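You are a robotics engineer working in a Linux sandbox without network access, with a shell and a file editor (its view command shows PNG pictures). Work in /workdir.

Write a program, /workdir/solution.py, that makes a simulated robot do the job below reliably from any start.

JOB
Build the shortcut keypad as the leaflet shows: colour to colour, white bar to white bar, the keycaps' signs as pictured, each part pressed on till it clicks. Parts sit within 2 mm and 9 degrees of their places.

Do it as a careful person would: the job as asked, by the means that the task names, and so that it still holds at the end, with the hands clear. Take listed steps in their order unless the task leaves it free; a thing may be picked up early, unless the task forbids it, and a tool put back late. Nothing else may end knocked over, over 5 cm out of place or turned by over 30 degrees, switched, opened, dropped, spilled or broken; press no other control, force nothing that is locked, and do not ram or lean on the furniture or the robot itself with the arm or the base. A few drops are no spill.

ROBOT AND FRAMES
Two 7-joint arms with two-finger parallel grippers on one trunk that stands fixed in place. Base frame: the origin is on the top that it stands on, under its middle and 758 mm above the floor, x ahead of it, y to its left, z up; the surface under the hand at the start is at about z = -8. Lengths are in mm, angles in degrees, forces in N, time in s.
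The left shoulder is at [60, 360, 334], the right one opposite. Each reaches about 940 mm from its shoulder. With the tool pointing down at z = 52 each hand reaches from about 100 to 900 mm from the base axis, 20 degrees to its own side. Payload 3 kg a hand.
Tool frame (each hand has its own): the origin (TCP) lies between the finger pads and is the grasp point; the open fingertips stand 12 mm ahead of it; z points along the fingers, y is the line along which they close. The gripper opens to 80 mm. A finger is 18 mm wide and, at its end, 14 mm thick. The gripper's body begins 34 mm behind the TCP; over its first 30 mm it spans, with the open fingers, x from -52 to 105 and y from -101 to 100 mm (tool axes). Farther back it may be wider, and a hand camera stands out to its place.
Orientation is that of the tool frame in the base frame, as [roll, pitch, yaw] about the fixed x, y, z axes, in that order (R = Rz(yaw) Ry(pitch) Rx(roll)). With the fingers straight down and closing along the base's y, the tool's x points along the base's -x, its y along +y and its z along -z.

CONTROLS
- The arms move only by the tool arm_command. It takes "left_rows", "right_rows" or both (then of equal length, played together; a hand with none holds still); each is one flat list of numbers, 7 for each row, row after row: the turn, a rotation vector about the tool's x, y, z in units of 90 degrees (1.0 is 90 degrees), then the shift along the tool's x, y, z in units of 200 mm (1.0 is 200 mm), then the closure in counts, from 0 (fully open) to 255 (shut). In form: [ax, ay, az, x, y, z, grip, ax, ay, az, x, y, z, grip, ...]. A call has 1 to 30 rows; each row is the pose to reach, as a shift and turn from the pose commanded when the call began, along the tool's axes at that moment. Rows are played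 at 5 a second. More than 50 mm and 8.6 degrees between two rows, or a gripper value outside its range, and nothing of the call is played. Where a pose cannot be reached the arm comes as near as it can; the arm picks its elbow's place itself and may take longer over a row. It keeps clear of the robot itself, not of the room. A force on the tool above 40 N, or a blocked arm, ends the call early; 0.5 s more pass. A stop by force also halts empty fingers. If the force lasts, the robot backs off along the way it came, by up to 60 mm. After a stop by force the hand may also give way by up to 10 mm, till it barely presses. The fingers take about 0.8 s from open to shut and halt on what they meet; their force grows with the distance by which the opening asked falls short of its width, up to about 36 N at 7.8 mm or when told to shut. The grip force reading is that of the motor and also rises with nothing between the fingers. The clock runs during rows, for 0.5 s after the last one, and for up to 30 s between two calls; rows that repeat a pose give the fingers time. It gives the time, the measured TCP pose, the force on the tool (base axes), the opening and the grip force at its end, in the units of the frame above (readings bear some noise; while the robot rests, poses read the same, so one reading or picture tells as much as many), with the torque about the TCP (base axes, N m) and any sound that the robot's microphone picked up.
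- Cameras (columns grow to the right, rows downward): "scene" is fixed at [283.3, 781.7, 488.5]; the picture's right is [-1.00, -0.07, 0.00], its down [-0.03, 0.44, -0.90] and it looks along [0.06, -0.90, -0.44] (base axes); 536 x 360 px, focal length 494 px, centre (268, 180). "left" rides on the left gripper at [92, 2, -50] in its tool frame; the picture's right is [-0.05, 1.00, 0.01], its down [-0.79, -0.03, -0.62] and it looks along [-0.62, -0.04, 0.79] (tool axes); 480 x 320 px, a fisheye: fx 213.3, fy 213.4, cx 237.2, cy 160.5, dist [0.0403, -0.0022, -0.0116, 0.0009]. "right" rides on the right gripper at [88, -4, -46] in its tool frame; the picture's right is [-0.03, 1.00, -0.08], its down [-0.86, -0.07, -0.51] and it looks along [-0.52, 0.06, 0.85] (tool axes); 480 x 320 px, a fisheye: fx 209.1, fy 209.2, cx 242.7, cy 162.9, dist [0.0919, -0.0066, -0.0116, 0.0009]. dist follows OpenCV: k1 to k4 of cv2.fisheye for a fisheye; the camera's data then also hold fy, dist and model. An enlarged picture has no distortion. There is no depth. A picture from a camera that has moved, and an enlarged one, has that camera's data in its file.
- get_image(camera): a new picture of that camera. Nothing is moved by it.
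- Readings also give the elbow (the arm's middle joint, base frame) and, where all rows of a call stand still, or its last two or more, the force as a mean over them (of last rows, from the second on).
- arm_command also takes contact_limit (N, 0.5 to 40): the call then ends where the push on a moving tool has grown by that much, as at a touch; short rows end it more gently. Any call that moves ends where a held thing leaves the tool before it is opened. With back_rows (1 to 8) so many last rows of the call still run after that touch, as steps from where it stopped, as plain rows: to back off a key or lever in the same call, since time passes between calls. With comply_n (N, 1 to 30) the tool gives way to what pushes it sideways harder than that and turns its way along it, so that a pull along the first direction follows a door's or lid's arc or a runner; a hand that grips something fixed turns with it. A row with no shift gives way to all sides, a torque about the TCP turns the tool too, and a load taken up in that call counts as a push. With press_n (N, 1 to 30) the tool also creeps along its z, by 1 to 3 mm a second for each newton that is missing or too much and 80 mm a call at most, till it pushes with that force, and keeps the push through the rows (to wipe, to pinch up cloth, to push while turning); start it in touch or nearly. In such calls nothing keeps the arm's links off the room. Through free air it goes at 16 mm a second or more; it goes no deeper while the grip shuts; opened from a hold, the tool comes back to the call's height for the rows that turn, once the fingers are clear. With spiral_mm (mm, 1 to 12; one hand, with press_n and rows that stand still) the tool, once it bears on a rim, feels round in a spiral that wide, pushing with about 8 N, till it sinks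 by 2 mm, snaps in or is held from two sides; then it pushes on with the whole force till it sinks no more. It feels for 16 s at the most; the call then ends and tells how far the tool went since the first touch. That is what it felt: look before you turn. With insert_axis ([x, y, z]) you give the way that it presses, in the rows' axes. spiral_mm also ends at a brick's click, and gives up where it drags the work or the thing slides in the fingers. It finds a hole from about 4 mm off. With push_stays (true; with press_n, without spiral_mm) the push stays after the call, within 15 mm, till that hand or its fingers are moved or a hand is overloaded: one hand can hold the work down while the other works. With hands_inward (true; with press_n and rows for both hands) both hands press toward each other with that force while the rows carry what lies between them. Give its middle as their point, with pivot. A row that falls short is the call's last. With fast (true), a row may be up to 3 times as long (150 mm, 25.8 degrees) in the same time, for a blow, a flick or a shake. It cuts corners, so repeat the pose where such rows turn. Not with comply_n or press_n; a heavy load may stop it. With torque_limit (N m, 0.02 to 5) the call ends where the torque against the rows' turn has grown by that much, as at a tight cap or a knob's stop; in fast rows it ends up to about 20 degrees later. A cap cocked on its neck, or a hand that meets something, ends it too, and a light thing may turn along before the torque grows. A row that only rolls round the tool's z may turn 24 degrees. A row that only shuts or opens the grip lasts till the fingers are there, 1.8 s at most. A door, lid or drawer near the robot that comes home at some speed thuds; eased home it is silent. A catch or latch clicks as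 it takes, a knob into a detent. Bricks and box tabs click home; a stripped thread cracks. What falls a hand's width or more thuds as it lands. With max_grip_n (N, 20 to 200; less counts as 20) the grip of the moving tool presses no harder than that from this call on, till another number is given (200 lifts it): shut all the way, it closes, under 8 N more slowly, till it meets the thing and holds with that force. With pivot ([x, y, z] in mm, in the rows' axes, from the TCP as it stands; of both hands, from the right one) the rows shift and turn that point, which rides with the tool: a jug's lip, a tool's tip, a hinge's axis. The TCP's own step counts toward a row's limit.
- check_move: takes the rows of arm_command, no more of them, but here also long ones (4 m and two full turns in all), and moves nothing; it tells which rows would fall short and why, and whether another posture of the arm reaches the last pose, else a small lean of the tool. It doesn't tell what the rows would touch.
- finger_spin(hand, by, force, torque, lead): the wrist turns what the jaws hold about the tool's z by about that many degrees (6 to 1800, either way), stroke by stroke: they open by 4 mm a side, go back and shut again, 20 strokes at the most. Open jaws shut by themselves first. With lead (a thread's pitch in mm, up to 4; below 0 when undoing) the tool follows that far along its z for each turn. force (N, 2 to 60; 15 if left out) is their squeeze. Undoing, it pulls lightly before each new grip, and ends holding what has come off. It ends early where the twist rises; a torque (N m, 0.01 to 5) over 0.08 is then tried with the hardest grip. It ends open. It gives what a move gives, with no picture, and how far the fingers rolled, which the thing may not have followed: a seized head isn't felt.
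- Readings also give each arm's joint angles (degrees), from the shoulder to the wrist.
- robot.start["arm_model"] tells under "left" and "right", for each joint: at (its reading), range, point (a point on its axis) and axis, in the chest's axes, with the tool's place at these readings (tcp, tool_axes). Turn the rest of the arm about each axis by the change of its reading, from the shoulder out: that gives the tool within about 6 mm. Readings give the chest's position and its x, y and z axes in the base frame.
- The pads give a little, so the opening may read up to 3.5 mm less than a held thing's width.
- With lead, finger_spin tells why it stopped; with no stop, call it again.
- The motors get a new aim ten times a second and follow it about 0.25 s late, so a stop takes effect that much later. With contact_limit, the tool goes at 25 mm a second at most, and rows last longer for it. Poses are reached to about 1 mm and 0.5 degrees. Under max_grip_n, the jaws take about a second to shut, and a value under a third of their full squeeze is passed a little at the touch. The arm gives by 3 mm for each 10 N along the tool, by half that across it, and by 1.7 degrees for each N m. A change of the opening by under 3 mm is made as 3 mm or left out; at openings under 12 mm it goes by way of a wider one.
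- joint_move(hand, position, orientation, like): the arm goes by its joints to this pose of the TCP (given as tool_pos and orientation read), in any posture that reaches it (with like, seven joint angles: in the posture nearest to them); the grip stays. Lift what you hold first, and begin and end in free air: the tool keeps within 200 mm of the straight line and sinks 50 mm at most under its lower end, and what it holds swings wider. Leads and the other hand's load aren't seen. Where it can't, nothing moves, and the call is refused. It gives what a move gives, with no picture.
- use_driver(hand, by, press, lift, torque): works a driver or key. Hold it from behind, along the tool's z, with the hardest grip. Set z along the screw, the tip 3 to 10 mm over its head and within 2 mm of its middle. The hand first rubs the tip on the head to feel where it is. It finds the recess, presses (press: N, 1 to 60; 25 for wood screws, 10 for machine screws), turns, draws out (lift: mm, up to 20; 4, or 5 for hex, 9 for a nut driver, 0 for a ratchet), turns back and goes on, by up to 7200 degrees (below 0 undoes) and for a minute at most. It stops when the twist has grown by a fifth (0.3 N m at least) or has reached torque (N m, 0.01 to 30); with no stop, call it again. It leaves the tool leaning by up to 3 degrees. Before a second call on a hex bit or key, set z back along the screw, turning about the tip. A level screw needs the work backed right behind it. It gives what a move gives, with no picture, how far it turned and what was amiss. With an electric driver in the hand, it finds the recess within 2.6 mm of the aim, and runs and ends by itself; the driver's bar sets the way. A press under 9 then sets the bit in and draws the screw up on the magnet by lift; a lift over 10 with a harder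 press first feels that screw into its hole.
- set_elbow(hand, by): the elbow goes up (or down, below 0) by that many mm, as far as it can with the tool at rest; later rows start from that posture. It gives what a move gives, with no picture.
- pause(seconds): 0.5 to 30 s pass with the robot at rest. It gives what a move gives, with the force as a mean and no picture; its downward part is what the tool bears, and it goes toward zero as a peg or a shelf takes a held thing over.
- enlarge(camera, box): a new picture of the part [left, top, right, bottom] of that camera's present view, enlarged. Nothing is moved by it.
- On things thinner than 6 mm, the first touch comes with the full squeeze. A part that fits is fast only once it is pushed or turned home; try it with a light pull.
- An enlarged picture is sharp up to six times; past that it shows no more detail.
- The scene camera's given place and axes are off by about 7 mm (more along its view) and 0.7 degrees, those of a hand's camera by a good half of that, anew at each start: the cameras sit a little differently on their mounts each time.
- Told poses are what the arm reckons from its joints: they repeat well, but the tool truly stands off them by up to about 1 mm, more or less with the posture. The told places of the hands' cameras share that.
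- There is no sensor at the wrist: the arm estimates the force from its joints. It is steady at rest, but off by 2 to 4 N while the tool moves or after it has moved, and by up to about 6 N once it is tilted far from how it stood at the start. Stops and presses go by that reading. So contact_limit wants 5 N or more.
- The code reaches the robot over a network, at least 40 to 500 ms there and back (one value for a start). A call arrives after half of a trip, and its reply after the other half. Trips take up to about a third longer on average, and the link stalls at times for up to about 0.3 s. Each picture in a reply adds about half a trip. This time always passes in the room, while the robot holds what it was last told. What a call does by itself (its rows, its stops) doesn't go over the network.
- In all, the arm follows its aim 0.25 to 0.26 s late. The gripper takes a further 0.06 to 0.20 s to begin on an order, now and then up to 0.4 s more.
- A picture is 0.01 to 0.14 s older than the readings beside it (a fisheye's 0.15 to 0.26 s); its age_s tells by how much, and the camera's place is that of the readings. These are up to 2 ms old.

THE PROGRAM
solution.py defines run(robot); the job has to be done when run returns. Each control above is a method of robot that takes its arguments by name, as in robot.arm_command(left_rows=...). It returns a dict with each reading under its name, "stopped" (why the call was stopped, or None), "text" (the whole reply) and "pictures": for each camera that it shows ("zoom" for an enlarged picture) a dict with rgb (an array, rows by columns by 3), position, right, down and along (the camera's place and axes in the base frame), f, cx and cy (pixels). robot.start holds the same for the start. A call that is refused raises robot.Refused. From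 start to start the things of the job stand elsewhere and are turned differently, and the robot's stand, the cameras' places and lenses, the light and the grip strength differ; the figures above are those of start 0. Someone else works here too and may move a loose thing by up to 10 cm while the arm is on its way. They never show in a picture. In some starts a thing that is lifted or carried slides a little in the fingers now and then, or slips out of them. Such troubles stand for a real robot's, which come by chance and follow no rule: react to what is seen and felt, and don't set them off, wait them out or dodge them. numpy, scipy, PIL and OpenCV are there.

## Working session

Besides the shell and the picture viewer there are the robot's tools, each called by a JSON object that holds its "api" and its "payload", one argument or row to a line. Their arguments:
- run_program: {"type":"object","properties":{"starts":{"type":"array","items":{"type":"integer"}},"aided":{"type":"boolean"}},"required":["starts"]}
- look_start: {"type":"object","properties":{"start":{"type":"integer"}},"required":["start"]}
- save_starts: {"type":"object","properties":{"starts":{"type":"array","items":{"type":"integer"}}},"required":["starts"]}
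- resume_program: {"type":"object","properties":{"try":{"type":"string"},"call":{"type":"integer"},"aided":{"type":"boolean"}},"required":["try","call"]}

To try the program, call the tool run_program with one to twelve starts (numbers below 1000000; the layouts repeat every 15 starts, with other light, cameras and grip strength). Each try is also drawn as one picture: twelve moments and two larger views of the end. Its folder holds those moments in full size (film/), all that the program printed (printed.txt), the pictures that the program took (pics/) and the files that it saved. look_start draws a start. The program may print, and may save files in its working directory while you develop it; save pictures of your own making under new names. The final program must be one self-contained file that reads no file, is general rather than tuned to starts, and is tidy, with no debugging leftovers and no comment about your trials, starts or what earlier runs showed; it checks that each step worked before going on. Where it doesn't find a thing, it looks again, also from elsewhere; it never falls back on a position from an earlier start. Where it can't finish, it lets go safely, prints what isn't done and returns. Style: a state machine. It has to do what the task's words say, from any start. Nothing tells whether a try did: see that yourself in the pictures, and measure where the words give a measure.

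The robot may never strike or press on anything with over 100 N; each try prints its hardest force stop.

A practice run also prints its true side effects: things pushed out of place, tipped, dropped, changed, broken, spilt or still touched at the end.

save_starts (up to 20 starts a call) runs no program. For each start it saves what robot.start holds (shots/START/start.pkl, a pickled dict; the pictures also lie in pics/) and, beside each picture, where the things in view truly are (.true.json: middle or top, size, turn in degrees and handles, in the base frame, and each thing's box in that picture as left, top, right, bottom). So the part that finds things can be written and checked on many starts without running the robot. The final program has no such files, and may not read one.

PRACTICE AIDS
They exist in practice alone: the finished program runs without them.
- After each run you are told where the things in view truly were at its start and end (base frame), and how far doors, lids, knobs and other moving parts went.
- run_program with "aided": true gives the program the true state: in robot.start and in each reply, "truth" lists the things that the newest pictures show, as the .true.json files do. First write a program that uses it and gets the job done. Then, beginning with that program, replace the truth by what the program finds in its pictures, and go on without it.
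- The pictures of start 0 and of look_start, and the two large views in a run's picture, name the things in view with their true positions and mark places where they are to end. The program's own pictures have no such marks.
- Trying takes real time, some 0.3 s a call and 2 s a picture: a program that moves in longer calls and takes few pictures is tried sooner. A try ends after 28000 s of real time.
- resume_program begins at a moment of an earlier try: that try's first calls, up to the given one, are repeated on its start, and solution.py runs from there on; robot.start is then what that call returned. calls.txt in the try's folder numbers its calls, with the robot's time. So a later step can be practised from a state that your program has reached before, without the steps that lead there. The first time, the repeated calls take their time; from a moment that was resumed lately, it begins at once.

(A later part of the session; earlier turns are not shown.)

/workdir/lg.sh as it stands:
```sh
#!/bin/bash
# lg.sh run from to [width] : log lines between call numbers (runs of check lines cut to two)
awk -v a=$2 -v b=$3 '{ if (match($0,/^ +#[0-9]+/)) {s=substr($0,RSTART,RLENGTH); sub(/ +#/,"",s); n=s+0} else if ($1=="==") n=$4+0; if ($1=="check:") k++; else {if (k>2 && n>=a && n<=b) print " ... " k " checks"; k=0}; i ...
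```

View /workdir/v/a.png

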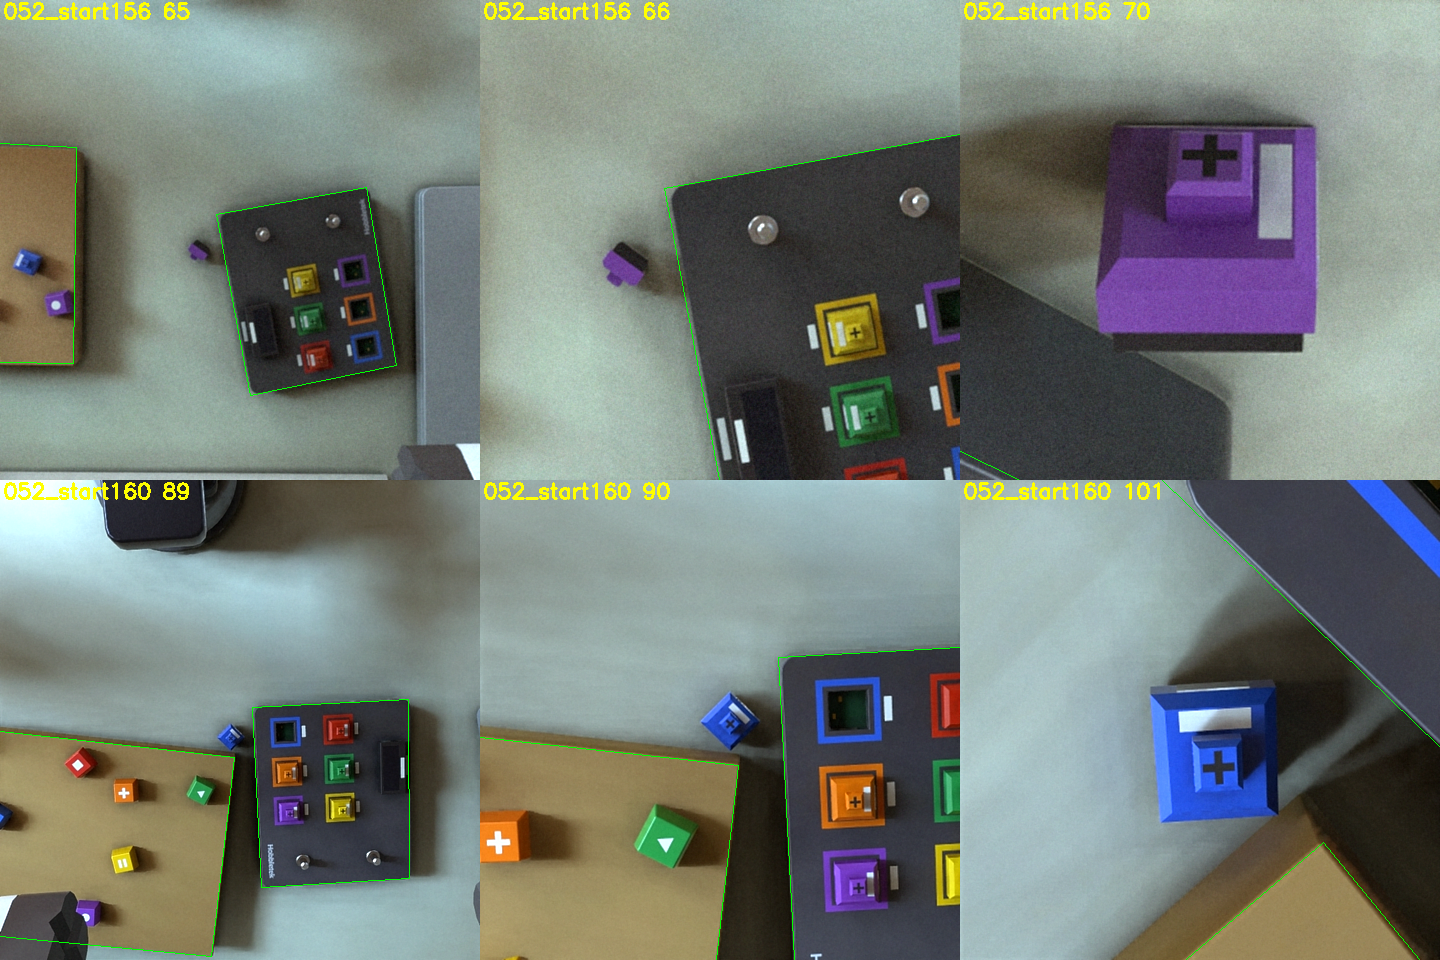

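```bash
cd /workdir && ./lg.sh 052_start157 556 590 150 | grep -vE "settle.*q=0\.[0-3]|CENTRE" | sed -e "s/{'contact_limit': //" | head -44; ./lg.sh 052_start159 396 407 170 | grep -E "PLAN|#40[56]|CENTRE"
```

```text
 #556 joint_move [ 80 7 -25 169 35 5 0] [114.0, 255.9, 638.9] 
 find v142 case q=0.88 [258.74 99.02 18.02][ -0. -0. -162.8] d [-0.82 0.35 0.02][-0. -0. 0.1] 
 find_held v143 blue keycap q=0.99 [276.49 145.01 43.71][-2.3 1.3 15.6] d [-0.68 -0.88 0.87][-2.1 1.9 -1.5] hue 0.18 tilt 3 under 25.2
== align call 558 t=692 real=672 left blue keycap
 #559 4r [275.7, 147.1, 43.0] Fz -1.1 gap 22.7 
 find v144 case q=0.94 [258.2 99.06 18.03][ -0. -0. -162.9] d [ 0.51 -0.21 0.03][ 0. -0. -0.1] 
 find_held v145 blue keycap q=0.95 [276.01 147.33 31.04][ 0.1 0.2 16.8] d [-0.64 0.47 0.45][ 0.2 0.4 -0.3] hue 0.08 tilt 0 under 13.0
 #562 3r [274.7, 145.9, 43.0] Fz -0.7 gap 22.7 
 #563 3r [275.3, 146.3, 43.2] Fz -1.2 gap 22.7 
== insert call 563 t=697 real=677 left blue keycap
 #564 6r [275.1, 146.1, 38.4] Fz 4.2 gap 22.1 
== press call 564 t=699 real=679 left blue keycap
 #565 4r 12.5} [275.3, 146.1, 38.1] Fz 9.8 gap 21.9 
 #566 4r 12.5} [275.9, 146.4, 37.2] Fz 13.5 gap 21.8 
 #567 4r 12.5} [276.1, 146.2, 35.7] Fz 2.2 gap 17.0 ['stopped in row 3 (left hand): the held thing left the tool; the commanded pose
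 #568 2r [276.1, 146.3, 35.6] Fz 0.1 gap 27.0 
 #569 4r [275.5, 146.3, 62.7] Fz -2.3 gap 27.0 
== check call 569 t=706 real=686 left blue keycap
 find v146 case q=0.94 [258.08 100.11 18.02][ -0. -0. -162.] d [-0.19 -1.03 0.03][ 0. -0. 0.9] 
 STAND blue keycap 1.36 [0.26 0.28 1.4 ][ 0. -0. -1.1]
!! Setback in check: the blue keycap is not seen on its seat
== recover call 571 t=706 real=688 left blue keycap
 #572 2r [275.7, 146.3, 62.7] Fz -2.3 gap 27.0 
== approach call 572 t=708 real=688 left blue keycap
 PLAN cost 0.1 left yaw 0 rest None grasp -37/0 twist -110 radius 303 hand 35 fingers [32.3 4.07]
 check (row 16: joint 1 at its end; short by 3.0 mm and 4.0 degrees; another posture of the arm reaches the last pose)
 #576 26r [252.1, 155.5, 105.5] Fz -0.3 gap 32.0 [ 95 -21 -65 174 -52 24 -119]
 find_loose v148 blue keycap q=0.73 [273.33 147.42 31.06][-26.1 -4.1 160. ] d [ 1.99 -1.48 6.31][ -0.1 18.8 -34.9] hue 0.00 tilt 18 under 10.0
== approach call 578 t=714 real=702 left blue keycap
 PLAN cost 1.1 left yaw 180 rest None grasp 0/12 twist -109 radius 303 hand 95 fingers [26.21 4.63]
 #581 5r [299.8, 104.3, 113.2] Fz -1.1 gap 25.9 [ 115 -13 -76 164 -34 23 -129]
 #582 joint_move [ 50 -4 -3 165 -2 19 -152] [100.1, 318.9, 656.1] 
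 #585 7r [233.2, 160.9, 81.0] Fz -0.3 gap 25.9 [ 15 -6 34 172 -120 18 -32]
 find_loose v149 blue keycap q=0.72 [270.87 148.13 30.23][-16.7 -5.8 160.7] d [ 2.69 0.14 -0.01][-0.1 -6.6 -0.7] hue 0.00 tilt 12 under 10.0
 #588 5r [273.6, 145.6, 54.8] Fz -0.6 gap 25.9 [ 10 8 29 163 -120 19 -42]
 find_loose v150 blue keycap q=0.92 [270.2 148.34 27.32][-17.3 -5.8 161. ] d [ 1.24 0.3 -2.7 ][-0.1 0.4 0.4] hue 0.00 tilt 13 under 7.0
 find v151 case q=0.74 [256.45 100.06 18.05][ 0. 0. -162.1] d [ 1.57 -0.46 0.05][-0. 0. -0.1] 
== grip call 590 t=736 real=719 left blue keycap
 PLAN cost 2.3 right yaw 0 rest None grasp 0/12 twist -114 radius 389 hand 99 fingers [19.63 1.23]
 #405 3r [173.1, 13.0, 47.5] Fz -0.4 gap 20.0 
 CENTRE 0.6 [172.91 12.84 34.42] calls 1 first [-1.11 0.06] left [0.19 0.16]
 #406 10r {'contact_limit': 8} [172.7, 12.7, 39.4] Fz 2.1 gap 20.2 ['stopped in row 9 (right hand): the force on the tool changed by as much as was asked; the commanded p
 PLAN cost 3.1 right yaw None rest [209.08 23.99 14.21][ -0. -0. -120.] grasp -0/0 twist -23 radius 390 hand 85 fingers [24.63 14.72]
```

```bash
cd /workdir && cp -r src src_052 && wc -l src/* && cat src/b_shape.py src/c_kit.py
```

```text
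    84 src/a_geom.py
    92 src/b_shape.py
   136 src/c_kit.py
   225 src/d_fit.py
   112 src/e_spot.py
   270 src/f_arm.py
   281 src/g_bench.py
   251 src/h_plan.py
   539 src/i_job.py
  1990 total

# ---------------------------------------------------------------- edge models

PAINT = {"red": (190, 52, 48), "green": (55, 160, 75), "yellow": (210, 170, 42),
         "blue": (45, 90, 200), "orange": (215, 103, 47), "purple": (118, 68, 180),
         "white": (235, 235, 235), "dark": (68, 68, 70), "black": (30, 30, 32)}
HUES = {"red": 5, "orange": 24, "yellow": 47, "green": 122, "blue": 225, "purple": 273}
CHROMA = unit([[2, -1, -1], [0, 1, -1]]).T.astype(np.float32)


def chroma_of(colour):
    return 0.8 * np.log(np.add(PAINT[colour], 20.0)) @ CHROMA


def contrasts(inside, outside="dark"):
    """Directions, in log colour, of the step into a paint from another: in plain light and under glare."""
    step = np.log(np.add(PAINT[inside], 20.0) / np.add(PAINT[outside], 20.0))
    hue = step - step.mean()
    return unit([step if inside in ("white", "black") else hue, hue if norm(hue) > 0.1 else step])


def oblong(width, depth, z, x=0.0, y=0.0):
    return np.array([[x + a * width / 2, y + b * depth / 2, z]
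                     for a, b in ((-1, -1), (1, -1), (1, 1), (-1, 1))])


def disc(radius, z, x=0.0, y=0.0, sides=32):
    a = np.arange(sides) * 2 * np.pi / sides
    return np.c_[x + radius * np.cos(a), y + radius * np.sin(a), np.full(sides, z)]


def flanks(corners):
    """Points on the walls under a top with these corners."""
    rim = np.vstack(np.linspace(corners, np.roll(corners, 1, 0), 40))
    return np.vstack([rim - (0, 0, depth) for depth in (0, 8, 16)])


def cross(span, stroke, z):
    arm = np.array([[stroke, -stroke, 0], [span, -stroke, 0], [span, stroke, 0]]) / 2
    return np.vstack([apply(upright((0, 0, z), a), arm) for a in (0, 90, 180, 270)])


class Shape:
    """Points along a thing's edges, spacing mm apart (in x, y and z), and the convex solids that can hide edges."""

    def __init__(self, spacing):
        self.spacing = spacing
        self.tints = [None]
        self.solids = []
        self.corners = np.zeros((0, 3))
        self.table = np.zeros((0, 18))

    def edge(self, a, b, inward, faces, tint, rounding=0.0, crease=True):
        if tint not in self.tints:
            self.tints.append(tint)
        a, b = np.asarray(a, float), np.asarray(b, float)
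        count = max(1, int(norm((b - a) / self.spacing)))
        rest = np.r_[unit(b - a), unit(inward), faces[0], faces[1], self.tints.index(tint), rounding, crease]
        rows = [np.r_[a + (b - a) * (k + 1) / (count + 1), rest] for k in range(count)]
        self.table = np.vstack([self.table, rows])

    def mark(self, corners, tint=None):
        """A flat marking; its corners run anticlockwise as seen from outside."""
        following = np.roll(corners, -1, axis=0)
        face = unit(np.cross(corners, following).sum(0))
        for a, b in zip(corners, following):
            self.edge(a, b, np.cross(face, b - a), (face, face), tint)

    def solid(self, rings, tint=None, rounding=0.0, creases=False, edges=True):
        """A convex body through level rings of corners, lowest first."""
        corners = np.vstack(rings)
        self.corners = np.vstack([self.corners, corners])
        walls = np.unique(ConvexHull(corners).equations.round(5), axis=0)
        self.solids.append(walls)
        if not edges:
            return
        middle, n = corners.mean(0), len(rings[0])
        faces = [unit(np.cross(np.roll(low, -1, axis=0) - low, high - low)) for low, high in zip(rings, rings[1:])]
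        faces = [np.tile([0, 0, -1.0], (n, 1))] + faces + [np.tile([0, 0, 1.0], (n, 1))]
        for k, ring in enumerate(rings):
            for i in range(n):
                a, b = ring[i], ring[(i + 1) % n]
                self.edge(a, b, middle - a, (faces[k][i], faces[k + 1][i]), tint, rounding, creases)
                if k:
                    self.edge(rings[k - 1][i], a, middle - a, (faces[k][i - 1], faces[k][i]),
                              tint, rounding, creases and n == 4)

    def plug(self, rings):
        """A dark body under a part; it lies in shadow, and so has no edges, unless it is seen from below."""
        self.solid(rings, edges=False)
        for ring in rings:
            self.mark(ring[::-1])


# ---------------------------------------------------------------- the kit
# Sizes are nominal (mm); the kit's true size is measured. The case's frame lies in its printed marks, on the
# green socket, with x toward the knobs. A part's frame lies in its foot and is parallel to it once the part sits.

SOCKETS = {"yellow": (31.0, 0.0), "green": (0.0, 0.0), "red": (-31.0, 0.0),
           "purple": (31.0, -40.68), "orange": (0.0, -40.68), "blue": (-31.0, -40.68)}
SLOT = (0.0, 39.6)
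SHAFTS = ((72.66, 25.18), (72.66, -31.01))
FLOORS = (3.6, -0.3, -20.3, 10.1)  # the parts' board, the case's top, the desk, a seated switch's top
TIPPED = 8
LYING_TILTS = {"display": (39, 90, 180), "switch": (77, 90, 136), "keycap": (98.5, 180), "knob": (88,)}
LEANING_TILTS = (20, 42, 64, 115, 160)
MARKS = oblong(92, 114, 0, 0, 1)
CASE_TOP = oblong(144.9, 119.6, -0.3, 21.4, -4.09)
CASE_WALLS = np.vstack([flanks(CASE_TOP), *(disc(3, 12, *xy, 8) for xy in SHAFTS)])
BOARD_TOP = oblong(230.7, 163.7, 0)
BOARD_WALLS = flanks(BOARD_TOP - (0, 0, 1.5))


def board_shape():
    shape = Shape(5.0)
    shape.solid([BOARD_TOP - (0, 0, 24), BOARD_TOP], edges=False)
    shape.mark(BOARD_TOP)
    return shape


def case_shape():
    shape = Shape(3.1)
    for colour, (x, y) in SOCKETS.items():
        shape.mark(oblong(22.75, 22.75, 0, x, y), (colour, "dark"))
        shape.mark(oblong(17.93, 17.93, 0, x, y), ("dark", colour))
        shape.mark(oblong(8.8, 2.8, 0, x, y + 14.05), ("white", "dark"))
    shape.mark(oblong(15.6, 2.8, 0, 0, 52.79), ("white", "dark"))
    shape.solid([CASE_TOP - (0, 0, 20), CASE_TOP], edges=False)
    for x, y in SHAFTS:
        shape.solid([disc(3.2, z, x, y, 8) for z in (-0.3, 12.56)], edges=False)
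    return shape


def switch_shape(colour):
    shape = Shape(1.37)
    shape.solid([oblong(15.19, 15.19, 4.7), oblong(15.19, 15.19, 9.71), oblong(11.95, 11.95, 11.29)], (colour,))
    shape.solid([oblong(5.88, 5.88, 11.29), oblong(5.88, 5.88, 14.26), oblong(4.44, 4.44, 14.94)], creases=True)
    shape.plug([oblong(11.6, 11.6, 0), oblong(13.59, 13.59, 1.2), oblong(13.59, 13.59, 4.7)])
    shape.mark(oblong(11.95, 11.95, 11.29))
    shape.mark(cross(3.81, 0.91, 15.1), ("black", colour))
    shape.mark(oblong(8.76, 2.4, 11.45, 0, 4.64), ("white", colour))
    shape.mark(apply(frame((0, 7.7, 7.42), (-90, 0, 0)), oblong(8.9, 3.55, 0)), ("white", colour))
    return shape


def cap_shape(colour):
    shape, z = Shape(1.27), 11.11
    shape.solid([oblong(15.36, 15.36, 0.44), oblong(12.47, 12.47, 10.02)], (colour,), 1.0)
    signs = {"red": [oblong(5.89, 5.89, z)], "green": [np.array([[-2.17, -2.99, z], [2.81, 0, z], [-2.17, 2.99, z]])],
             "yellow": [oblong(2.07, 6.34, z, x) for x in (-1.93, 1.93)], "blue": [oblong(7.82, 2.0, z)],
             "orange": [cross(7.85, 2.04, z)], "purple": [disc(3.22, z, sides=20)]}
    for sign in signs[colour]:
        shape.mark(sign, ("white", colour))
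    shape.mark(oblong(6.2, 6.2, 0.2)[::-1])
    return shape


def knob_shape():
    shape = Shape(1.5)
    shape.solid([disc(10.2, 0), disc(10.2, 14.71), disc(9.37, 15.52)], creases=True)
    shape.mark(disc(3.05, 0, sides=16)[::-1], ("black", "dark"))
    return shape


def display_shape():
    shape = Shape((2.5, 1.25, 1.07))
    shape.solid([oblong(39.63, 18.44, z) for z in (6.68, 13.93)], None, 0.44, True)
    shape.plug([oblong(21.0, 3.6, 0), oblong(23.0, 5.6, 1.2), oblong(23.0, 5.6, 6.3)])
    shape.mark(oblong(34.88, 12.16, 14.87, 0, -1.66))
    shape.spacing = 1.37
    shape.mark(oblong(15.56, 2.8, 14.93, 0, 7.05), ("white", "dark"))
    return shape


def finger_shape(gap):
    shape = Shape(1.0)
    for side in (-1, 1):
        pad = [oblong(20, 15, z, 0, side * (gap / 2 + 7)) for z in (12.5, -6)]
        shape.solid(pad, edges=False)
        shape.solid([pad[1], oblong(26, 24, -36, 0, side * (gap / 2 + 30))], edges=False)
    return shape


class Thing:
    """Something with an edge model; pose is where it was last seen, found whether that still holds."""

    def __init__(self, name, shape):
        self.name, self.shape = name, shape
        self.extent = np.ptp(shape.corners, axis=0)
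        self.middle = shape.corners.min(0) + self.extent / 2
        self.pose = None
        self.found = self.round = False


class Part(Thing):
    """seat: its foot's place in the case's frame; period: the turn after which it looks the same;
    hold: the fingertips' height over its foot; tip: how far past its middle a leaning pad's lower corner lies;
    travel: how far it goes in from the first possible touch; entry: how far, once it is surely past the rim."""

    def __init__(self, kind, colour, shape, seat, period, hold, tip, travel):
        super().__init__(f"{colour} {kind}" if colour else kind, shape)
        self.kind, self.colour = kind, colour
        self.seat, self.period, self.hold, self.tip = np.array(seat), period, hold, tip
        self.travel, self.entry = travel, 0.88 * travel - 0.8
        self.round = period < 90
        self.seated = False
        girth = norm(shape.corners[:, :2], axis=1)
        self.waist = shape.corners[girth > girth.max() - 0.1].mean(0)
        self.expected = None
        self.lying, self.leaning = self.attitudes(LYING_TILTS[kind]), self.attitudes(LEANING_TILTS)

    def attitudes(self, tilts):
        """The ways in which the part can be turned at these tilts."""
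        return [upright((0, 0, 0), yaw) @ spun(frame(turn=(tilt, 0, 0)), roll) for tilt in tilts
                for roll in range(0, self.period if tilt < 180 else 1, 90) for yaw in range(0, 360, 12)]

    @property
    def tipped(self):
        return tilt_of(self.pose) > TIPPED


def leaflet_steps():
    """The parts in the leaflet's order: display, switches and keycaps row by row, knobs."""
    periods = {"green": 360, "yellow": 180, "blue": 180}
    return ([Part("display", None, display_shape(), (*SLOT, -6.1), 360, 7.6, 7.5, 5.8)]
            + [Part("switch", c, switch_shape(c), (*xy, -4.9), 360, 6.4, 5, 4.6) for c, xy in SOCKETS.items()]
            + [Part("keycap", c, cap_shape(c), (*xy, 6.8), periods.get(c, 90), 1.2, 0.8, 3.5) for c, xy in SOCKETS.items()]
            + [Part("knob", None, knob_shape(), (*xy, 2.45), 30, 7.0, 8.8, 10.3) for xy in SHAFTS])
```

```bash
cd /workdir && cat src/f_arm.py src/h_plan.py
```

```text
# ---------------------------------------------------------------- arms

DOWN = np.diag([-1.0, 1.0, -1.0, 1.0])
FINGERTIP = 12.0
WRIST = 207.0
STIFFNESS = 3.3


def tool_pose(position, heading, tilt=0.0):
    """Fingers down, the camera looking toward heading; a tilt turns its look further down."""
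    return upright(position, heading) @ frame(turn=(0, tilt, 0)) @ DOWN


class Trouble(Exception):
    """A step did not work out."""


class Linkage:
    """An arm's joints: where they put the tool, and which postures leave it free to move on."""

    SPARE = np.array([30, 20, 30, 7, 30, 15, 25])

    def __init__(self, model, chest):
        self.axes, self.points, self.zero = np.array(model["axis"]), np.add(model["point"], chest), np.array(model["at"])
        self.low, self.high = np.transpose(model["range"])
        self.tool = frame(np.add(model["tcp"], chest))
        self.tool[:3, :3] = np.transpose(model["tool_axes"])

    def place(self, joints):
        pose = np.eye(4)
        for axis, point, angle in zip(self.axes, self.points, joints - self.zero):
            pose = pose @ frame(point, axis * angle) @ frame(-point)
        return pose @ self.tool

    def cramps(self, joints):
        """How near each joint is to its end, how far the upper arm is wound round and leans aside,
        and how far the wrist is wound round and bent back."""
        nearness = np.maximum(1 - np.minimum(joints - self.low, self.high - joints) / self.SPARE, 0)
        return np.r_[3 * nearness ** 2, joints[2] / 70, joints[1] * np.sin(np.radians(joints[2])) / 20,
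                     max(abs(joints[4]) - 100, 0) / 25, min(joints[5], 0) / 8]

    def eased(self, tool, seed, pull):
        """The easiest posture for this pose of the tool; the stronger the pull, the nearer it stays to the seed."""
        def misfit(joints):
            error = inv(tool) @ self.place(joints)
            return np.r_[error[:3, 3] / 2, turn_of(error), self.cramps(joints), pull * (joints - seed)]

        return least_squares(misfit, seed, max_nfev=30).x

    def easier(self, joints, tool, free):
        """A clearly easier posture for this pose, if there is one on whose way the tool sways only where it is free."""
        cramp = norm(self.cramps(joints))
        if cramp < 0.6:
            return None
        outward = self.axes[0, 2] * bearing(tool[:3, 3] - self.points[0])
        postures = [self.eased(tool, np.r_[outward, 10, 0, 150, side, 30, joints[6]], 0) for side in (-30, 30)]
        postures += [self.eased(tool, joints, pull) for pull in (0.004, 0.012, 0.03, 0.06)]
        postures = [posture for posture in postures if norm(self.cramps(posture)) < cramp - 0.3]
        postures.sort(key=lambda posture: norm(self.cramps(posture)) + norm(posture - joints) / 500)
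        return next((posture for posture in postures if all(free(self.place(way)) for way in np.linspace(joints, posture, 9))), None)


class Arm:
    def __init__(self, robot, side):
        self.robot, self.side = robot, side
        self.reading = robot.start
        self.linkage = Linkage(robot.start["arm_model"][side], robot.start["chest position"])
        self.root = self.linkage.points[0]
        self.shoulder = self.root[:2]
        self.wrist_sense = np.sign(self.linkage.axes[6, 2])
        self.easy_heading = (self.linkage.low[6] + self.linkage.high[6]) / 2 * self.wrist_sense
        self.lens = robot.start["pictures"][side]
        self.mount = Mount(inv(self.pose) @ camera_pose(self.lens))
        self.opening, self.unloaded = self.gap, self.force
        self.clicked = self.holding = False

    @property
    def pose(self):
        pose = frame(self.reading[self.side + "_tool_pos"])
        pose[:3, :3] = Rotation.from_euler("xyz", self.reading[self.side + "_orientation"], degrees=True).as_matrix()
        return pose

    @property
    def gap(self):
        return self.reading[self.side + "_finger_gap"]

    @property
    def joints(self):
        return np.array(self.reading[self.side + "_joint angles"], float)

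    @property
    def cramp(self):
        return norm(self.linkage.cramps(self.joints))

    @property
    def force(self):
        return np.array(self.reading[self.side + "_wrist_force"])

    @property
    def give(self):
        """The step aside that takes off a push from the side."""
        push = (self.force - self.unloaded)[:2]
        return 0.13 * max(norm(push) - 0.7, 0) * unit(push)

    def radius(self, point):
        return norm(point[..., :2] - self.shoulder, axis=-1)

    def handy(self, point):
        """The nearest place (x, y) over which the hand can rise and turn freely."""
        return self.shoulder + unit(point[:2] - self.shoulder) * np.clip(self.radius(point), 350, 600)

    def slack(self, tool):
        """By how much (mm) this pose lies within reach, neither too near the shoulder nor too far from it."""
        x, y, z = apply(inv(tool), self.root) + (0, 0, WRIST)
        return min(norm((x, y, z * (2.2 if z < 0 else 1.5))) - 280, 660 - np.hypot(np.hypot(x, y) - 88, z))

    def twist(self, pose):
        """How far the wrist is turned from the middle of its range at this pose."""
        return wrap(yaw_of(pose @ DOWN) - bearing(pose[:2, 3] - self.shoulder) - self.easy_heading)

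    def path(self, *stations, step=35.0, turn=8.0):
        """Poses from here through the stations, within the wrist's range and clear of the arm's own foot."""
        twist = self.joints[6] * self.wrist_sense - self.easy_heading
        ends, poses = [], []
        for pose in (self.pose,) + stations:
            change = wrap(self.twist(pose) - twist)
            twist = self.twist(pose) if ends and abs(change) > 20 else twist + change
            heading = bearing(pose[:2, 3] - self.shoulder) + self.easy_heading + twist
            ends.append(np.r_[pose[:3, 3], heading, turn_of(upright((0, 0, 0), -heading) @ pose @ DOWN)])
        for start, end in zip(ends, ends[1:]):
            span = end - start
            count = int(max(norm(span[:3]) / step, norm(span[3:]) / turn)) + 1
            closest = min(self.radius(start), self.radius(end), 300)
            for now in start + np.outer(np.arange(1, count + 1) / count, span):
                now[:2] = self.shoulder + unit(now[:2] - self.shoulder) * max(self.radius(now), closest)
                poses.append(upright(now[:3], now[3]) @ frame(turn=now[4:]) @ DOWN)
        return poses

    def rows(self, poses):
        back, closure = inv(self.pose), round(255 * (1 - np.clip(self.opening, 0, 80) / 80))
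        numbers, last = [], np.zeros(3)
        for step in back @ np.array(poses):
            turn = turn_of(step)
            last = min(turn, turn - 360 * unit(turn), key=lambda either: norm(either - last))
            numbers += [float(v) for v in (*last / 90, *step[:3, 3] / 200, closure)]
        return {self.side + "_rows": numbers}

    def note(self, reading):
        self.reading = reading
        self.clicked |= any(word in str(reading.get("heard")) for word in ("snap", "click"))
        self.holding &= self.gap > self.opening + 0.5 and "left the tool" not in str(reading["stopped"])

    def play(self, poses, **options):
        """Plays the poses as rows; gives the reason if they were stopped."""
        for first in range(0, len(poses) - 1, 29):
            self.note(self.robot.arm_command(**self.rows(poses[first:first + 30]), **options))
            if self.reading["stopped"]:
                break
        return self.reading["stopped"]

    def reaches(self, *stations):
        """Whether the arm can pass through these poses from where it is."""
        poses = self.path(*stations)
        try:
            return "short" not in self.robot.check_move(**self.rows(poses[::-(len(poses) // 30 + 1)][::-1]))["text"]
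        except self.robot.Refused:
            return False

    def go(self, *stations, step=35.0, slack=4):
        """Moves through free air by way of these poses and settles at the last, within slack mm and degrees."""
        goal = stations[-1]
        for way in (stations, (goal,)):
            stopped = self.play(self.path(*way, goal, step=step))
            if stopped:
                raise Trouble(stopped)
            if alike(self.pose, goal, slack, slack):
                self.unloaded = self.force
                return
            if not alike(self.pose, goal, 20, 10):
                break
        raise Trouble("the arm fell short of its pose")

    def relax(self, place, free=lambda tool: True):
        """Eases the posture, with the tool ending at this place, as rows wind the arm up and stall at the ends of its joints."""
        goal = frame(place - self.pose[:3, 3]) @ self.pose
        for _ in range(4):
            before = self.joints
            offset = self.pose @ inv(self.linkage.place(before))
            like = self.linkage.easier(before, inv(offset) @ goal, lambda tool: free(offset @ tool))
            if like is None:
                break
            with suppress(self.robot.Refused):
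                self.note(self.robot.joint_move(hand=self.side, position=place.tolist(),
                                                orientation=self.reading[self.side + "_orientation"], like=like.tolist()))
            if norm(self.joints - like) > norm(before - like) / 2:
                break

    def centre(self, goal, tolerance):
        """Brings the tool right over the goal by little hops, as the joints stick at small moves and then overshoot."""
        for hop in range(8):
            error = np.r_[(self.pose - goal)[:2, 3], 0]
            if norm(error) < tolerance + 0.05 * hop:
                break
            over = frame(0.45 * error * (hop > 0)) @ at_height(goal, self.pose[2, 3])
            self.go(raised(over, 2), over)

    def rise(self, by, aside=(0, 0), step=None, **options):
        """Goes up (or down) in short rows; gives the reason of a stop."""
        end = frame((*aside, by)) @ self.pose
        return self.play(self.path(end, end, step=step or max(1.0, abs(by) / 8)), **options)

    def feel(self):
        """Feels round for the way in, and pushes in lightly."""
        self.play([self.pose] * 6, press_n=12, spiral_mm=2, insert_axis=[float(v) for v in -self.pose[2, :3]])

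    def press(self, force, lowest):
        """Pushes straight down, harder by steps, till something clicks or this force or height is reached; then eases off."""
        given = np.zeros(2)
        for _ in range(13):
            missing = force - self.force[2]
            if self.clicked or missing < 2 or self.pose[2, 3] < lowest:
                break
            given += self.give
            if self.rise(-np.clip(missing, 4, 7) / STIFFNESS, self.give):
                break
        self.ease(-given)

    def ease(self, back=(0, 0)):
        """Takes the push off, with this step back from giving way."""
        for aside in (back, (0, 0), (0, 0)):
            if self.force[2] > self.unloaded[2] + 4.5:
                self.rise((self.force[2] - self.unloaded[2] - 1) / STIFFNESS, aside)

    def open(self, opening):
        self.opening, self.holding = opening, False
        self.play([self.pose] * 2)

    def grip(self, width):
        """Closes no further than a firm hold takes, so that nothing is squeezed out of the fingers."""
        self.open(0.79 * width)
        self.holding = self.opening + 0.8 < self.gap < width + 2

    def look(self, points):
        """An enlarged picture that shows these points."""
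        local = apply(inv(self.pose @ self.mount.true), points)
        local[:, 2] = np.maximum(local[:, 2], 0.5 * norm(local[:, :2], axis=1))
        lens, size = self.lens, np.array(self.lens["rgb"].shape[1::-1])
        matrix = np.array([[lens["f"], 0, lens["cx"]], [0, lens["fy"], lens["cy"]], [0, 0, 1]])
        pixels = cv2.fisheye.projectPoints(local[None], np.zeros(3), np.zeros(3), matrix,
                                           np.array(lens["dist"], float))[0][0]
        low = np.clip(pixels.min(0), 0, size - 40)
        high = np.clip(pixels.max(0), low + 40, size)
        reply = self.robot.enlarge(camera=self.side, box=[int(v) for v in (*low, *high)])
        return View(reply["pictures"]["zoom"], self.mount, self.gap)

    def aimed(self, target, distance, heading, tilt):
        """The tool pose at which the camera looks at the target from this distance."""
        camera = tool_pose((0, 0, 0), heading, tilt) @ self.mount.true
        return tool_pose(target - camera[:3, 3] - distance * camera[:3, 2], heading, tilt)

    def park(self):
        """Goes high over the shoulder, out of the other arm's way."""
        parked = tool_pose((self.shoulder[0] + 150, self.shoulder[1], 700), 0)
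        if not alike(self.pose, parked, 60, 60):
            high = tool_pose((*self.handy(self.pose[:3, 3]), 520), yaw_of(self.pose @ DOWN))
            for station in (high, parked):
                self.go(station, slack=100)
                self.relax(self.pose[:3, 3])


# ---------------------------------------------------------------- planning

# Boxes in the tool's frame around the gripper's body, the camera and the wrist.
HAND = np.array([[[-45, -102, -200], [32, 102, -34]], [[20, -22, -200], [120, 22, -38]], [[-60, -85, -400], [85, 85, -110]]])
SKIRT = oblong(165, 204, -34, 37)
# How near the robot lets the tool come to its mast, by the angle between the mast and the tool's heading.
KEEP_OFF = np.array([[0, 35, 50, 70, 90, 110, 132, 152, 180], [83, 85, 103, 123, 131, 127, 104, 127, 137]])
HEADROOM = 25.0
LEAN, STEEPEST = 12.0, 49.0
ARM_CHANGE, UNSAFE = 6.0, 50.0

# grasp: the tool's pose in the part's frame. A plan ends on the seat, turned by yaw, or else at a resting place.
Plan = namedtuple("Plan", "cost arm part grasp yaw rest")
# A tool pose that has failed: those within the angle of it cost more from then on.
Mishap = namedtuple("Mishap", "arm tool angle cost")


def cheapest(plans):
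    return min(plans, key=lambda plan: plan.cost)


def dearer(plan, by):
    return plan._replace(cost=plan.cost + by)


def clearance(tool, boxes, points):
    """The least distance of the points from boxes that ride on the tool; below zero inside."""
    local = apply(inv(tool), points)[:, None]
    beyond = np.maximum(boxes[:, 0] - local, local - boxes[:, 1])
    return (norm(beyond.clip(0), axis=2) + beyond.max(2).clip(max=0)).min(initial=99)


def lowest(tool):
    """The height of the hand's lowest point."""
    return apply(tool, np.vstack([oblong(18, 60, FINGERTIP), SKIRT]))[:, 2].min()


def strain(radius):
    """What it costs an arm to work at this distance from its shoulder."""
    return (max(290 - radius, 0) / 50) ** 2 + (max(radius - 680, 0) / 40) ** 2


class Planner:
    def __init__(self, bench, arms):
        self.bench, self.arms = bench, arms
        self.mishaps = []
        self.tray = np.zeros((0, 3))

    def width(self, part, grasp):
        return np.ptp(part.shape.corners @ grasp[:3, 1]) * self.bench.size + 2 * part.shape.table[:, 16].max()

    def finger_room(self, part, pose, grasp):
        """The opening for this grasp, and the room that it leaves between the fingers and other things."""
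        bench, tool, shut = self.bench, pose @ grasp, self.width(part, grasp) / 2
        near = [other for other in bench.parts if other is not part and other.found and alike(other.pose, pose, 80, 180)]
        points = np.vstack([bench.points(other.pose, other.shape.table[:, :3]) for other in near] + [bench.walls()])
        points = points[points[:, 2] > apply(tool, oblong(18, 18, FINGERTIP))[:, 2].min()]
        for margin in (4.5, 3.2, 2.0):
            half = shut + margin
            fingers = np.array([[[-9, shut, -60], [9, half + 14, 12]], [[-9, -half - 14, -60], [9, -shut, 12]],
                                [[-12, -half - 32, -60], [12, half + 32, -14]]])
            room = clearance(tool, fingers, points)
            if room > margin - 1:
                break
        return 2 * half, room

    def hand_room(self, tool):
        room = self.bench.room
        return clearance(tool, HAND, room[norm(room - apply(tool, (0, 0, -200)), axis=1) < 310])

    def low_room(self, tool):
        """The room between the hand and the kit, which it only comes near when it leans far or reaches down to the desk."""
        bench = self.bench
        if apply(tool, SKIRT)[:, 2].min() > bench.level + HEADROOM + 2:
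            return 99
        points = [bench.points(part.pose, part.shape.corners) for part in bench.parts if part.found]
        return clearance(tool, HAND, np.vstack(points + [bench.walls(), self.tray]))

    def body_room(self, tool):
        """How far the hand is from where the robot stops it, at its mast and at the thicker feet of its arms."""
        posts = np.array([(0, 0)] + [arm.shoulder for arm in self.arms])
        toward = posts - apply(tool, [(0, 0, -50), (0, 0, -150)])[:, None, :2]
        return (norm(toward, axis=2) - (0, 74, 74) - np.interp(abs(wrap(bearing(toward.T).T - yaw_of(tool @ DOWN))), *KEEP_OFF)).min()

    def reach_cost(self, arm, tool):
        """How awkward this pose of the tool, and the one over it, is for the arm."""
        slack = arm.slack(at_height(tool, self.bench.level + HEADROOM + 19))
        cost = sum((max(25 - margin, 0) / 14) ** 2 + 10 * (margin < 2) for margin in (slack, self.body_room(tool)))
        twist = abs(arm.twist(tool))
        cost += 0.6 * (twist / 150) ** 8 + (max(twist - 155, 0) / 5) ** 2 + max(1.5 * tool[2, 0], -4 * tool[2, 0])
        return cost + sum(m.cost for m in self.mishaps if m.arm is arm and alike(tool, m.tool, 12, m.angle))

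    def cost(self, arm, part, pose, grasp):
        """How awkward it is to hold the part at this pose with this grasp."""
        tool = pose @ grasp
        cost = self.reach_cost(arm, tool)
        if cost > UNSAFE:
            return cost
        cost += (max(3 - self.finger_room(part, pose, grasp)[1], 0) / 1.5) ** 3
        room = min(self.hand_room(tool) - max(tilt_of(tool @ DOWN) - LEAN, 0), 4 * self.low_room(tool))
        return cost + (max(30 - room, 0) / 14) ** 3 + UNSAFE * (room < 0)

    def grasps(self, part):
        """Upright and leaning grasps. Pads flat on a keycap's slopes would shoot it out, so upright ones take its corners."""
        grasps = []
        for heading in range(0, 360, min(part.period, 90)):
            hold = upright((0, 0, part.hold * self.bench.size), heading)
            grasps += [hold @ tool_pose((0, 0, FINGERTIP), turn) for turn in ((-37, 37) if part.kind == "keycap" else (0,))]
            grasps += [hold @ tool_pose((way * part.tip, 0, 0), 0, way * LEAN) @ frame((way * 9, 0, -FINGERTIP)) for way in (1, -1)]
        return grasps

    def feasible(self, part, grasp):
        """Whether the hand can lean as far as the part is tipped, with both fingers off the floor."""
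        tool = part.pose @ grasp
        lean = bearing((-tool[2, 2], tool[2, 0]))
        return not part.tipped or (abs(tool[2, 1]) < 0.1 and -LEAN < lean < STEEPEST
                                   and lowest(tool) > self.bench.underside(part, part.pose) + 0.8)

    def rough_grasps(self, part):
        """(cost, grasp) across a fallen part, best square to it, with a corner of the pads round its widest place."""
        bench, grasps = self.bench, []
        underside, middle = bench.underside(part, part.pose), bench.centre(part)
        floor = underside + max(min(bench.floors() - underside, key=abs), 0)
        across = bearing(min(part.pose[:3, :2].T, key=lambda axis: abs(axis[2])))
        for turn, lean in itertools.product(range(0, 360, 15), (-LEAN, 0, 30, 45)):
            facing = upright(middle, across + turn)
            waist = apply(inv(facing), bench.points(part.pose, part.waist)) * (1, 0, 0)
            tool = facing @ tool_pose(waist, 0, lean) @ frame((4, 0, 3.5 - FINGERTIP))
            grasps.append((abs(wrap(turn, 90)) ** 0.6, inv(part.pose) @ raised(tool, max(floor + 1.2 - lowest(tool), 0))))
        return grasps

    def endings(self, arm, part, grasp):
        """(cost, yaw) of the best way to seat the part with this grasp."""
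        seat, endings = self.bench.seat(part), []
        for yaw in range(0, 360, part.period):
            ahead = apply(inv(spun(seat, yaw) @ grasp), self.bench.points(self.bench.case.pose, (0, -20, 0)))
            blind = max(-ahead[0], 0) / 60
            endings.append((self.cost(arm, part, spun(seat, yaw), grasp) + blind ** 2, yaw))
        return min(endings)

    def free_spots(self, part):
        """Places among the parts' first ones that lie far from all others."""
        others = np.array([other.pose[:3, 3] for other in self.bench.parts if other is not part])
        room = np.minimum(cKDTree(others[:, :2]).query(self.tray[:, :2])[0], 50)
        room -= 0.05 * norm(self.tray - self.tray.mean(0), axis=1)
        spots = []
        for spot in self.tray[np.argsort(-room)]:
            if len(spots) < 5 and all(norm(spot - other) > 30 for other in spots):
                spots.append(spot)
        return spots

    def resting(self, arm, part, grasp, spots):
        """The best way to leave the part at one of the spots, as nearly upright as the hand can lean;
        if it will fall back, turned round for the next try."""
        axis, plans = inv(grasp)[:3, 2], []
        lean = np.clip(bearing((-axis[2], axis[0])), -LEAN, STEEPEST)
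        for spot, heading in itertools.product(spots, range(0, 360, 45)):
            rest = self.bench.laid(part, tool_pose(spot, heading, lean) @ inv(grasp), spot)
            rest = raised(rest, max(spot[2] + 1 - lowest(rest @ grasp), 0))
            turn, tilt = abs(arm.twist(rest @ grasp) - arm.twist(part.pose @ grasp)), tilt_of(rest)
            falls_back = part.tipped and (tilt > 38 or part.kind == "display") and tilt > tilt_of(part.pose) - 55
            cost = self.cost(arm, part, rest, grasp) + tilt / 8 + (8 + abs(turn - 150) / 30 if falls_back else turn / 300)
            plans.append(Plan(cost, arm, part, grasp, None, rest))
        return cheapest(plans)

    def shifting(self, part, working, spots):
        """The best way to take the part, also a fallen one, to one of the spots."""
        grasps = [(0, grasp) for grasp in self.grasps(part) if self.feasible(part, grasp)]
        if part.tipped or self.bench.on_desk(part, part.pose):
            grasps += self.rough_grasps(part)
        picks = [Plan(cost + self.cost(arm, part, part.pose, grasp) + ARM_CHANGE * (arm is not working), arm, part, grasp, None, None)
                 for arm in self.arms for cost, grasp in grasps]
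        bound = cheapest(picks).cost + 12
        return cheapest(dearer(self.resting(pick.arm, part, pick.grasp, spots), pick.cost) for pick in picks if pick.cost < bound)

    def lay_out_tray(self):
        """Notes the flat stretch on which the parts stand, but for the display's holder."""
        display, *places = [part.pose[:3, 3] for part in self.bench.parts if part.found or part.kind == "display"]
        z = np.median(places, axis=0)[2]
        places = np.array([place[:2] for place in places if abs(place[2] - z) < 8])
        grid = np.array(list(itertools.product(*(np.arange(a, b, 4.0) for a, b in zip(places.min(0), places.max(0))))))
        walls = ConvexHull(places).equations
        grid = grid[((grid @ walls[:, :2].T + walls[:, 2]).max(1) < -8) & (norm(grid - display[:2], axis=1) > 60)]
        self.tray = np.c_[grid, np.full(len(grid), z)]

    def plans(self, part, working):
        """Ways to seat the part straight away, and ways to stand it somewhere handier first."""
        options = [(arm, grasp) for arm in self.arms for grasp in self.grasps(part) if self.feasible(part, grasp)]
        picks = [self.cost(arm, part, part.pose, grasp) + ARM_CHANGE * (arm is not working) for arm, grasp in options]
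        endings = [self.endings(arm, part, grasp) for arm, grasp in options]
        direct = [Plan(pick + cost, arm, part, grasp, yaw, None)
                  for (arm, grasp), pick, (cost, yaw) in zip(options, picks, endings)]
        if part.tipped:
            return direct, [dearer(self.shifting(part, working, self.free_spots(part)), min(endings)[0] if endings else 0)]
        if cheapest(direct).cost < min(picks) + min(endings)[0] + 3 and min(picks) < 6:
            return direct, []
        relays = [dearer(self.shifting(part, working, self.free_spots(part)), 10)] if self.bench.on_desk(part, part.pose) else []
        for spot, yaw in itertools.product(self.free_spots(part), range(0, part.period, 30)):
            rest = upright(spot, yaw)
            there = [self.cost(arm, part, rest, grasp) for arm, grasp in options]
            for (arm, grasp), pick, drop in zip(options, picks, there):
                onward = min(again + cost + ARM_CHANGE * (other is not arm)
                             for (other, _), again, (cost, _) in zip(options, there, endings))
                relays.append(Plan(3 + pick + drop + onward, arm, part, grasp, None, rest))
        return direct, relays

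    def clearing(self, part, working):
        """Ways to move the part's nearest neighbour away, each with what the part then costs."""
        loose = [other for other in self.bench.parts if other is not part and other.found and not other.seated]
        other = min(loose, key=lambda other: norm(other.pose[:3, 3] - part.pose[:3, 3]), default=None)
        if other is None or not alike(other.pose, part.pose, 45, 180):
            return []
        other.found = False
        onward = min(plan.cost for plans in self.plans(part, working) for plan in plans)
        other.found = True
        spots = [spot for spot in self.free_spots(other) if norm(spot - part.pose[:3, 3]) > 45]
        return [dearer(self.shifting(other, working, spots[:2]), 4 + onward)] if spots else []

    def best(self, part, working):
        direct, relays = self.plans(part, working)
        return cheapest(direct + relays + (self.clearing(part, working) if relays else []))

    def case_shift(self):
        """How far the case has to slide so that no seat lies too close to an arm's foot."""
        away = min((self.bench.seat(part)[:2, 3] - arm.shoulder for part in self.bench.parts for arm in self.arms), key=norm)
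        return np.r_[unit(away) * max(176 - norm(away), 0), 0]

    def case_handle(self, arm):
        """The best way to take hold of the case: by a part that sits, or by a shaft in place of its knob."""
        bench = self.bench
        handles = [part for part in bench.parts if part.round or part.seated and part.kind != "keycap"]
        return cheapest(Plan(self.cost(arm, part, bench.seat(part), grasp), arm, part, grasp, 0, None)
                        for part in handles for grasp in self.grasps(part))

    def route(self, arm, goal, floor):
        """Stations to the goal that keep the tool over the floor height and the hand off what stands about."""
        start = arm.pose
        enough, routes = min(22, self.hand_room(start), self.hand_room(goal)) - 2, []
        detours = [[]] + [[arm.handy(place)] for place in (self.bench.hub(), start[:3, 3], goal[:3, 3])]
        for extra, detour in itertools.product((0, 60, 140, 300), detours):
            up, over = (at_height(pose, max(pose[2, 3], floor + extra)) for pose in (start, goal))
            between = [frame((*(place - pose[:2, 3]), 0)) @ pose for place in detour for pose in (up, over)]
            stations = [up, up] * bool(up[2, 3] > start[2, 3] + 1) + between + [over, over, goal]
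            room = min(self.hand_room(pose) for pose in arm.path(*stations))
            if room >= enough and arm.reaches(*stations):
                return stations
            if min(enough, 0) < room < enough:
                routes.append((room, stations))
        return next((stations for _, stations in sorted(routes, key=lambda r: -r[0]) if arm.reaches(*stations)), None)
```

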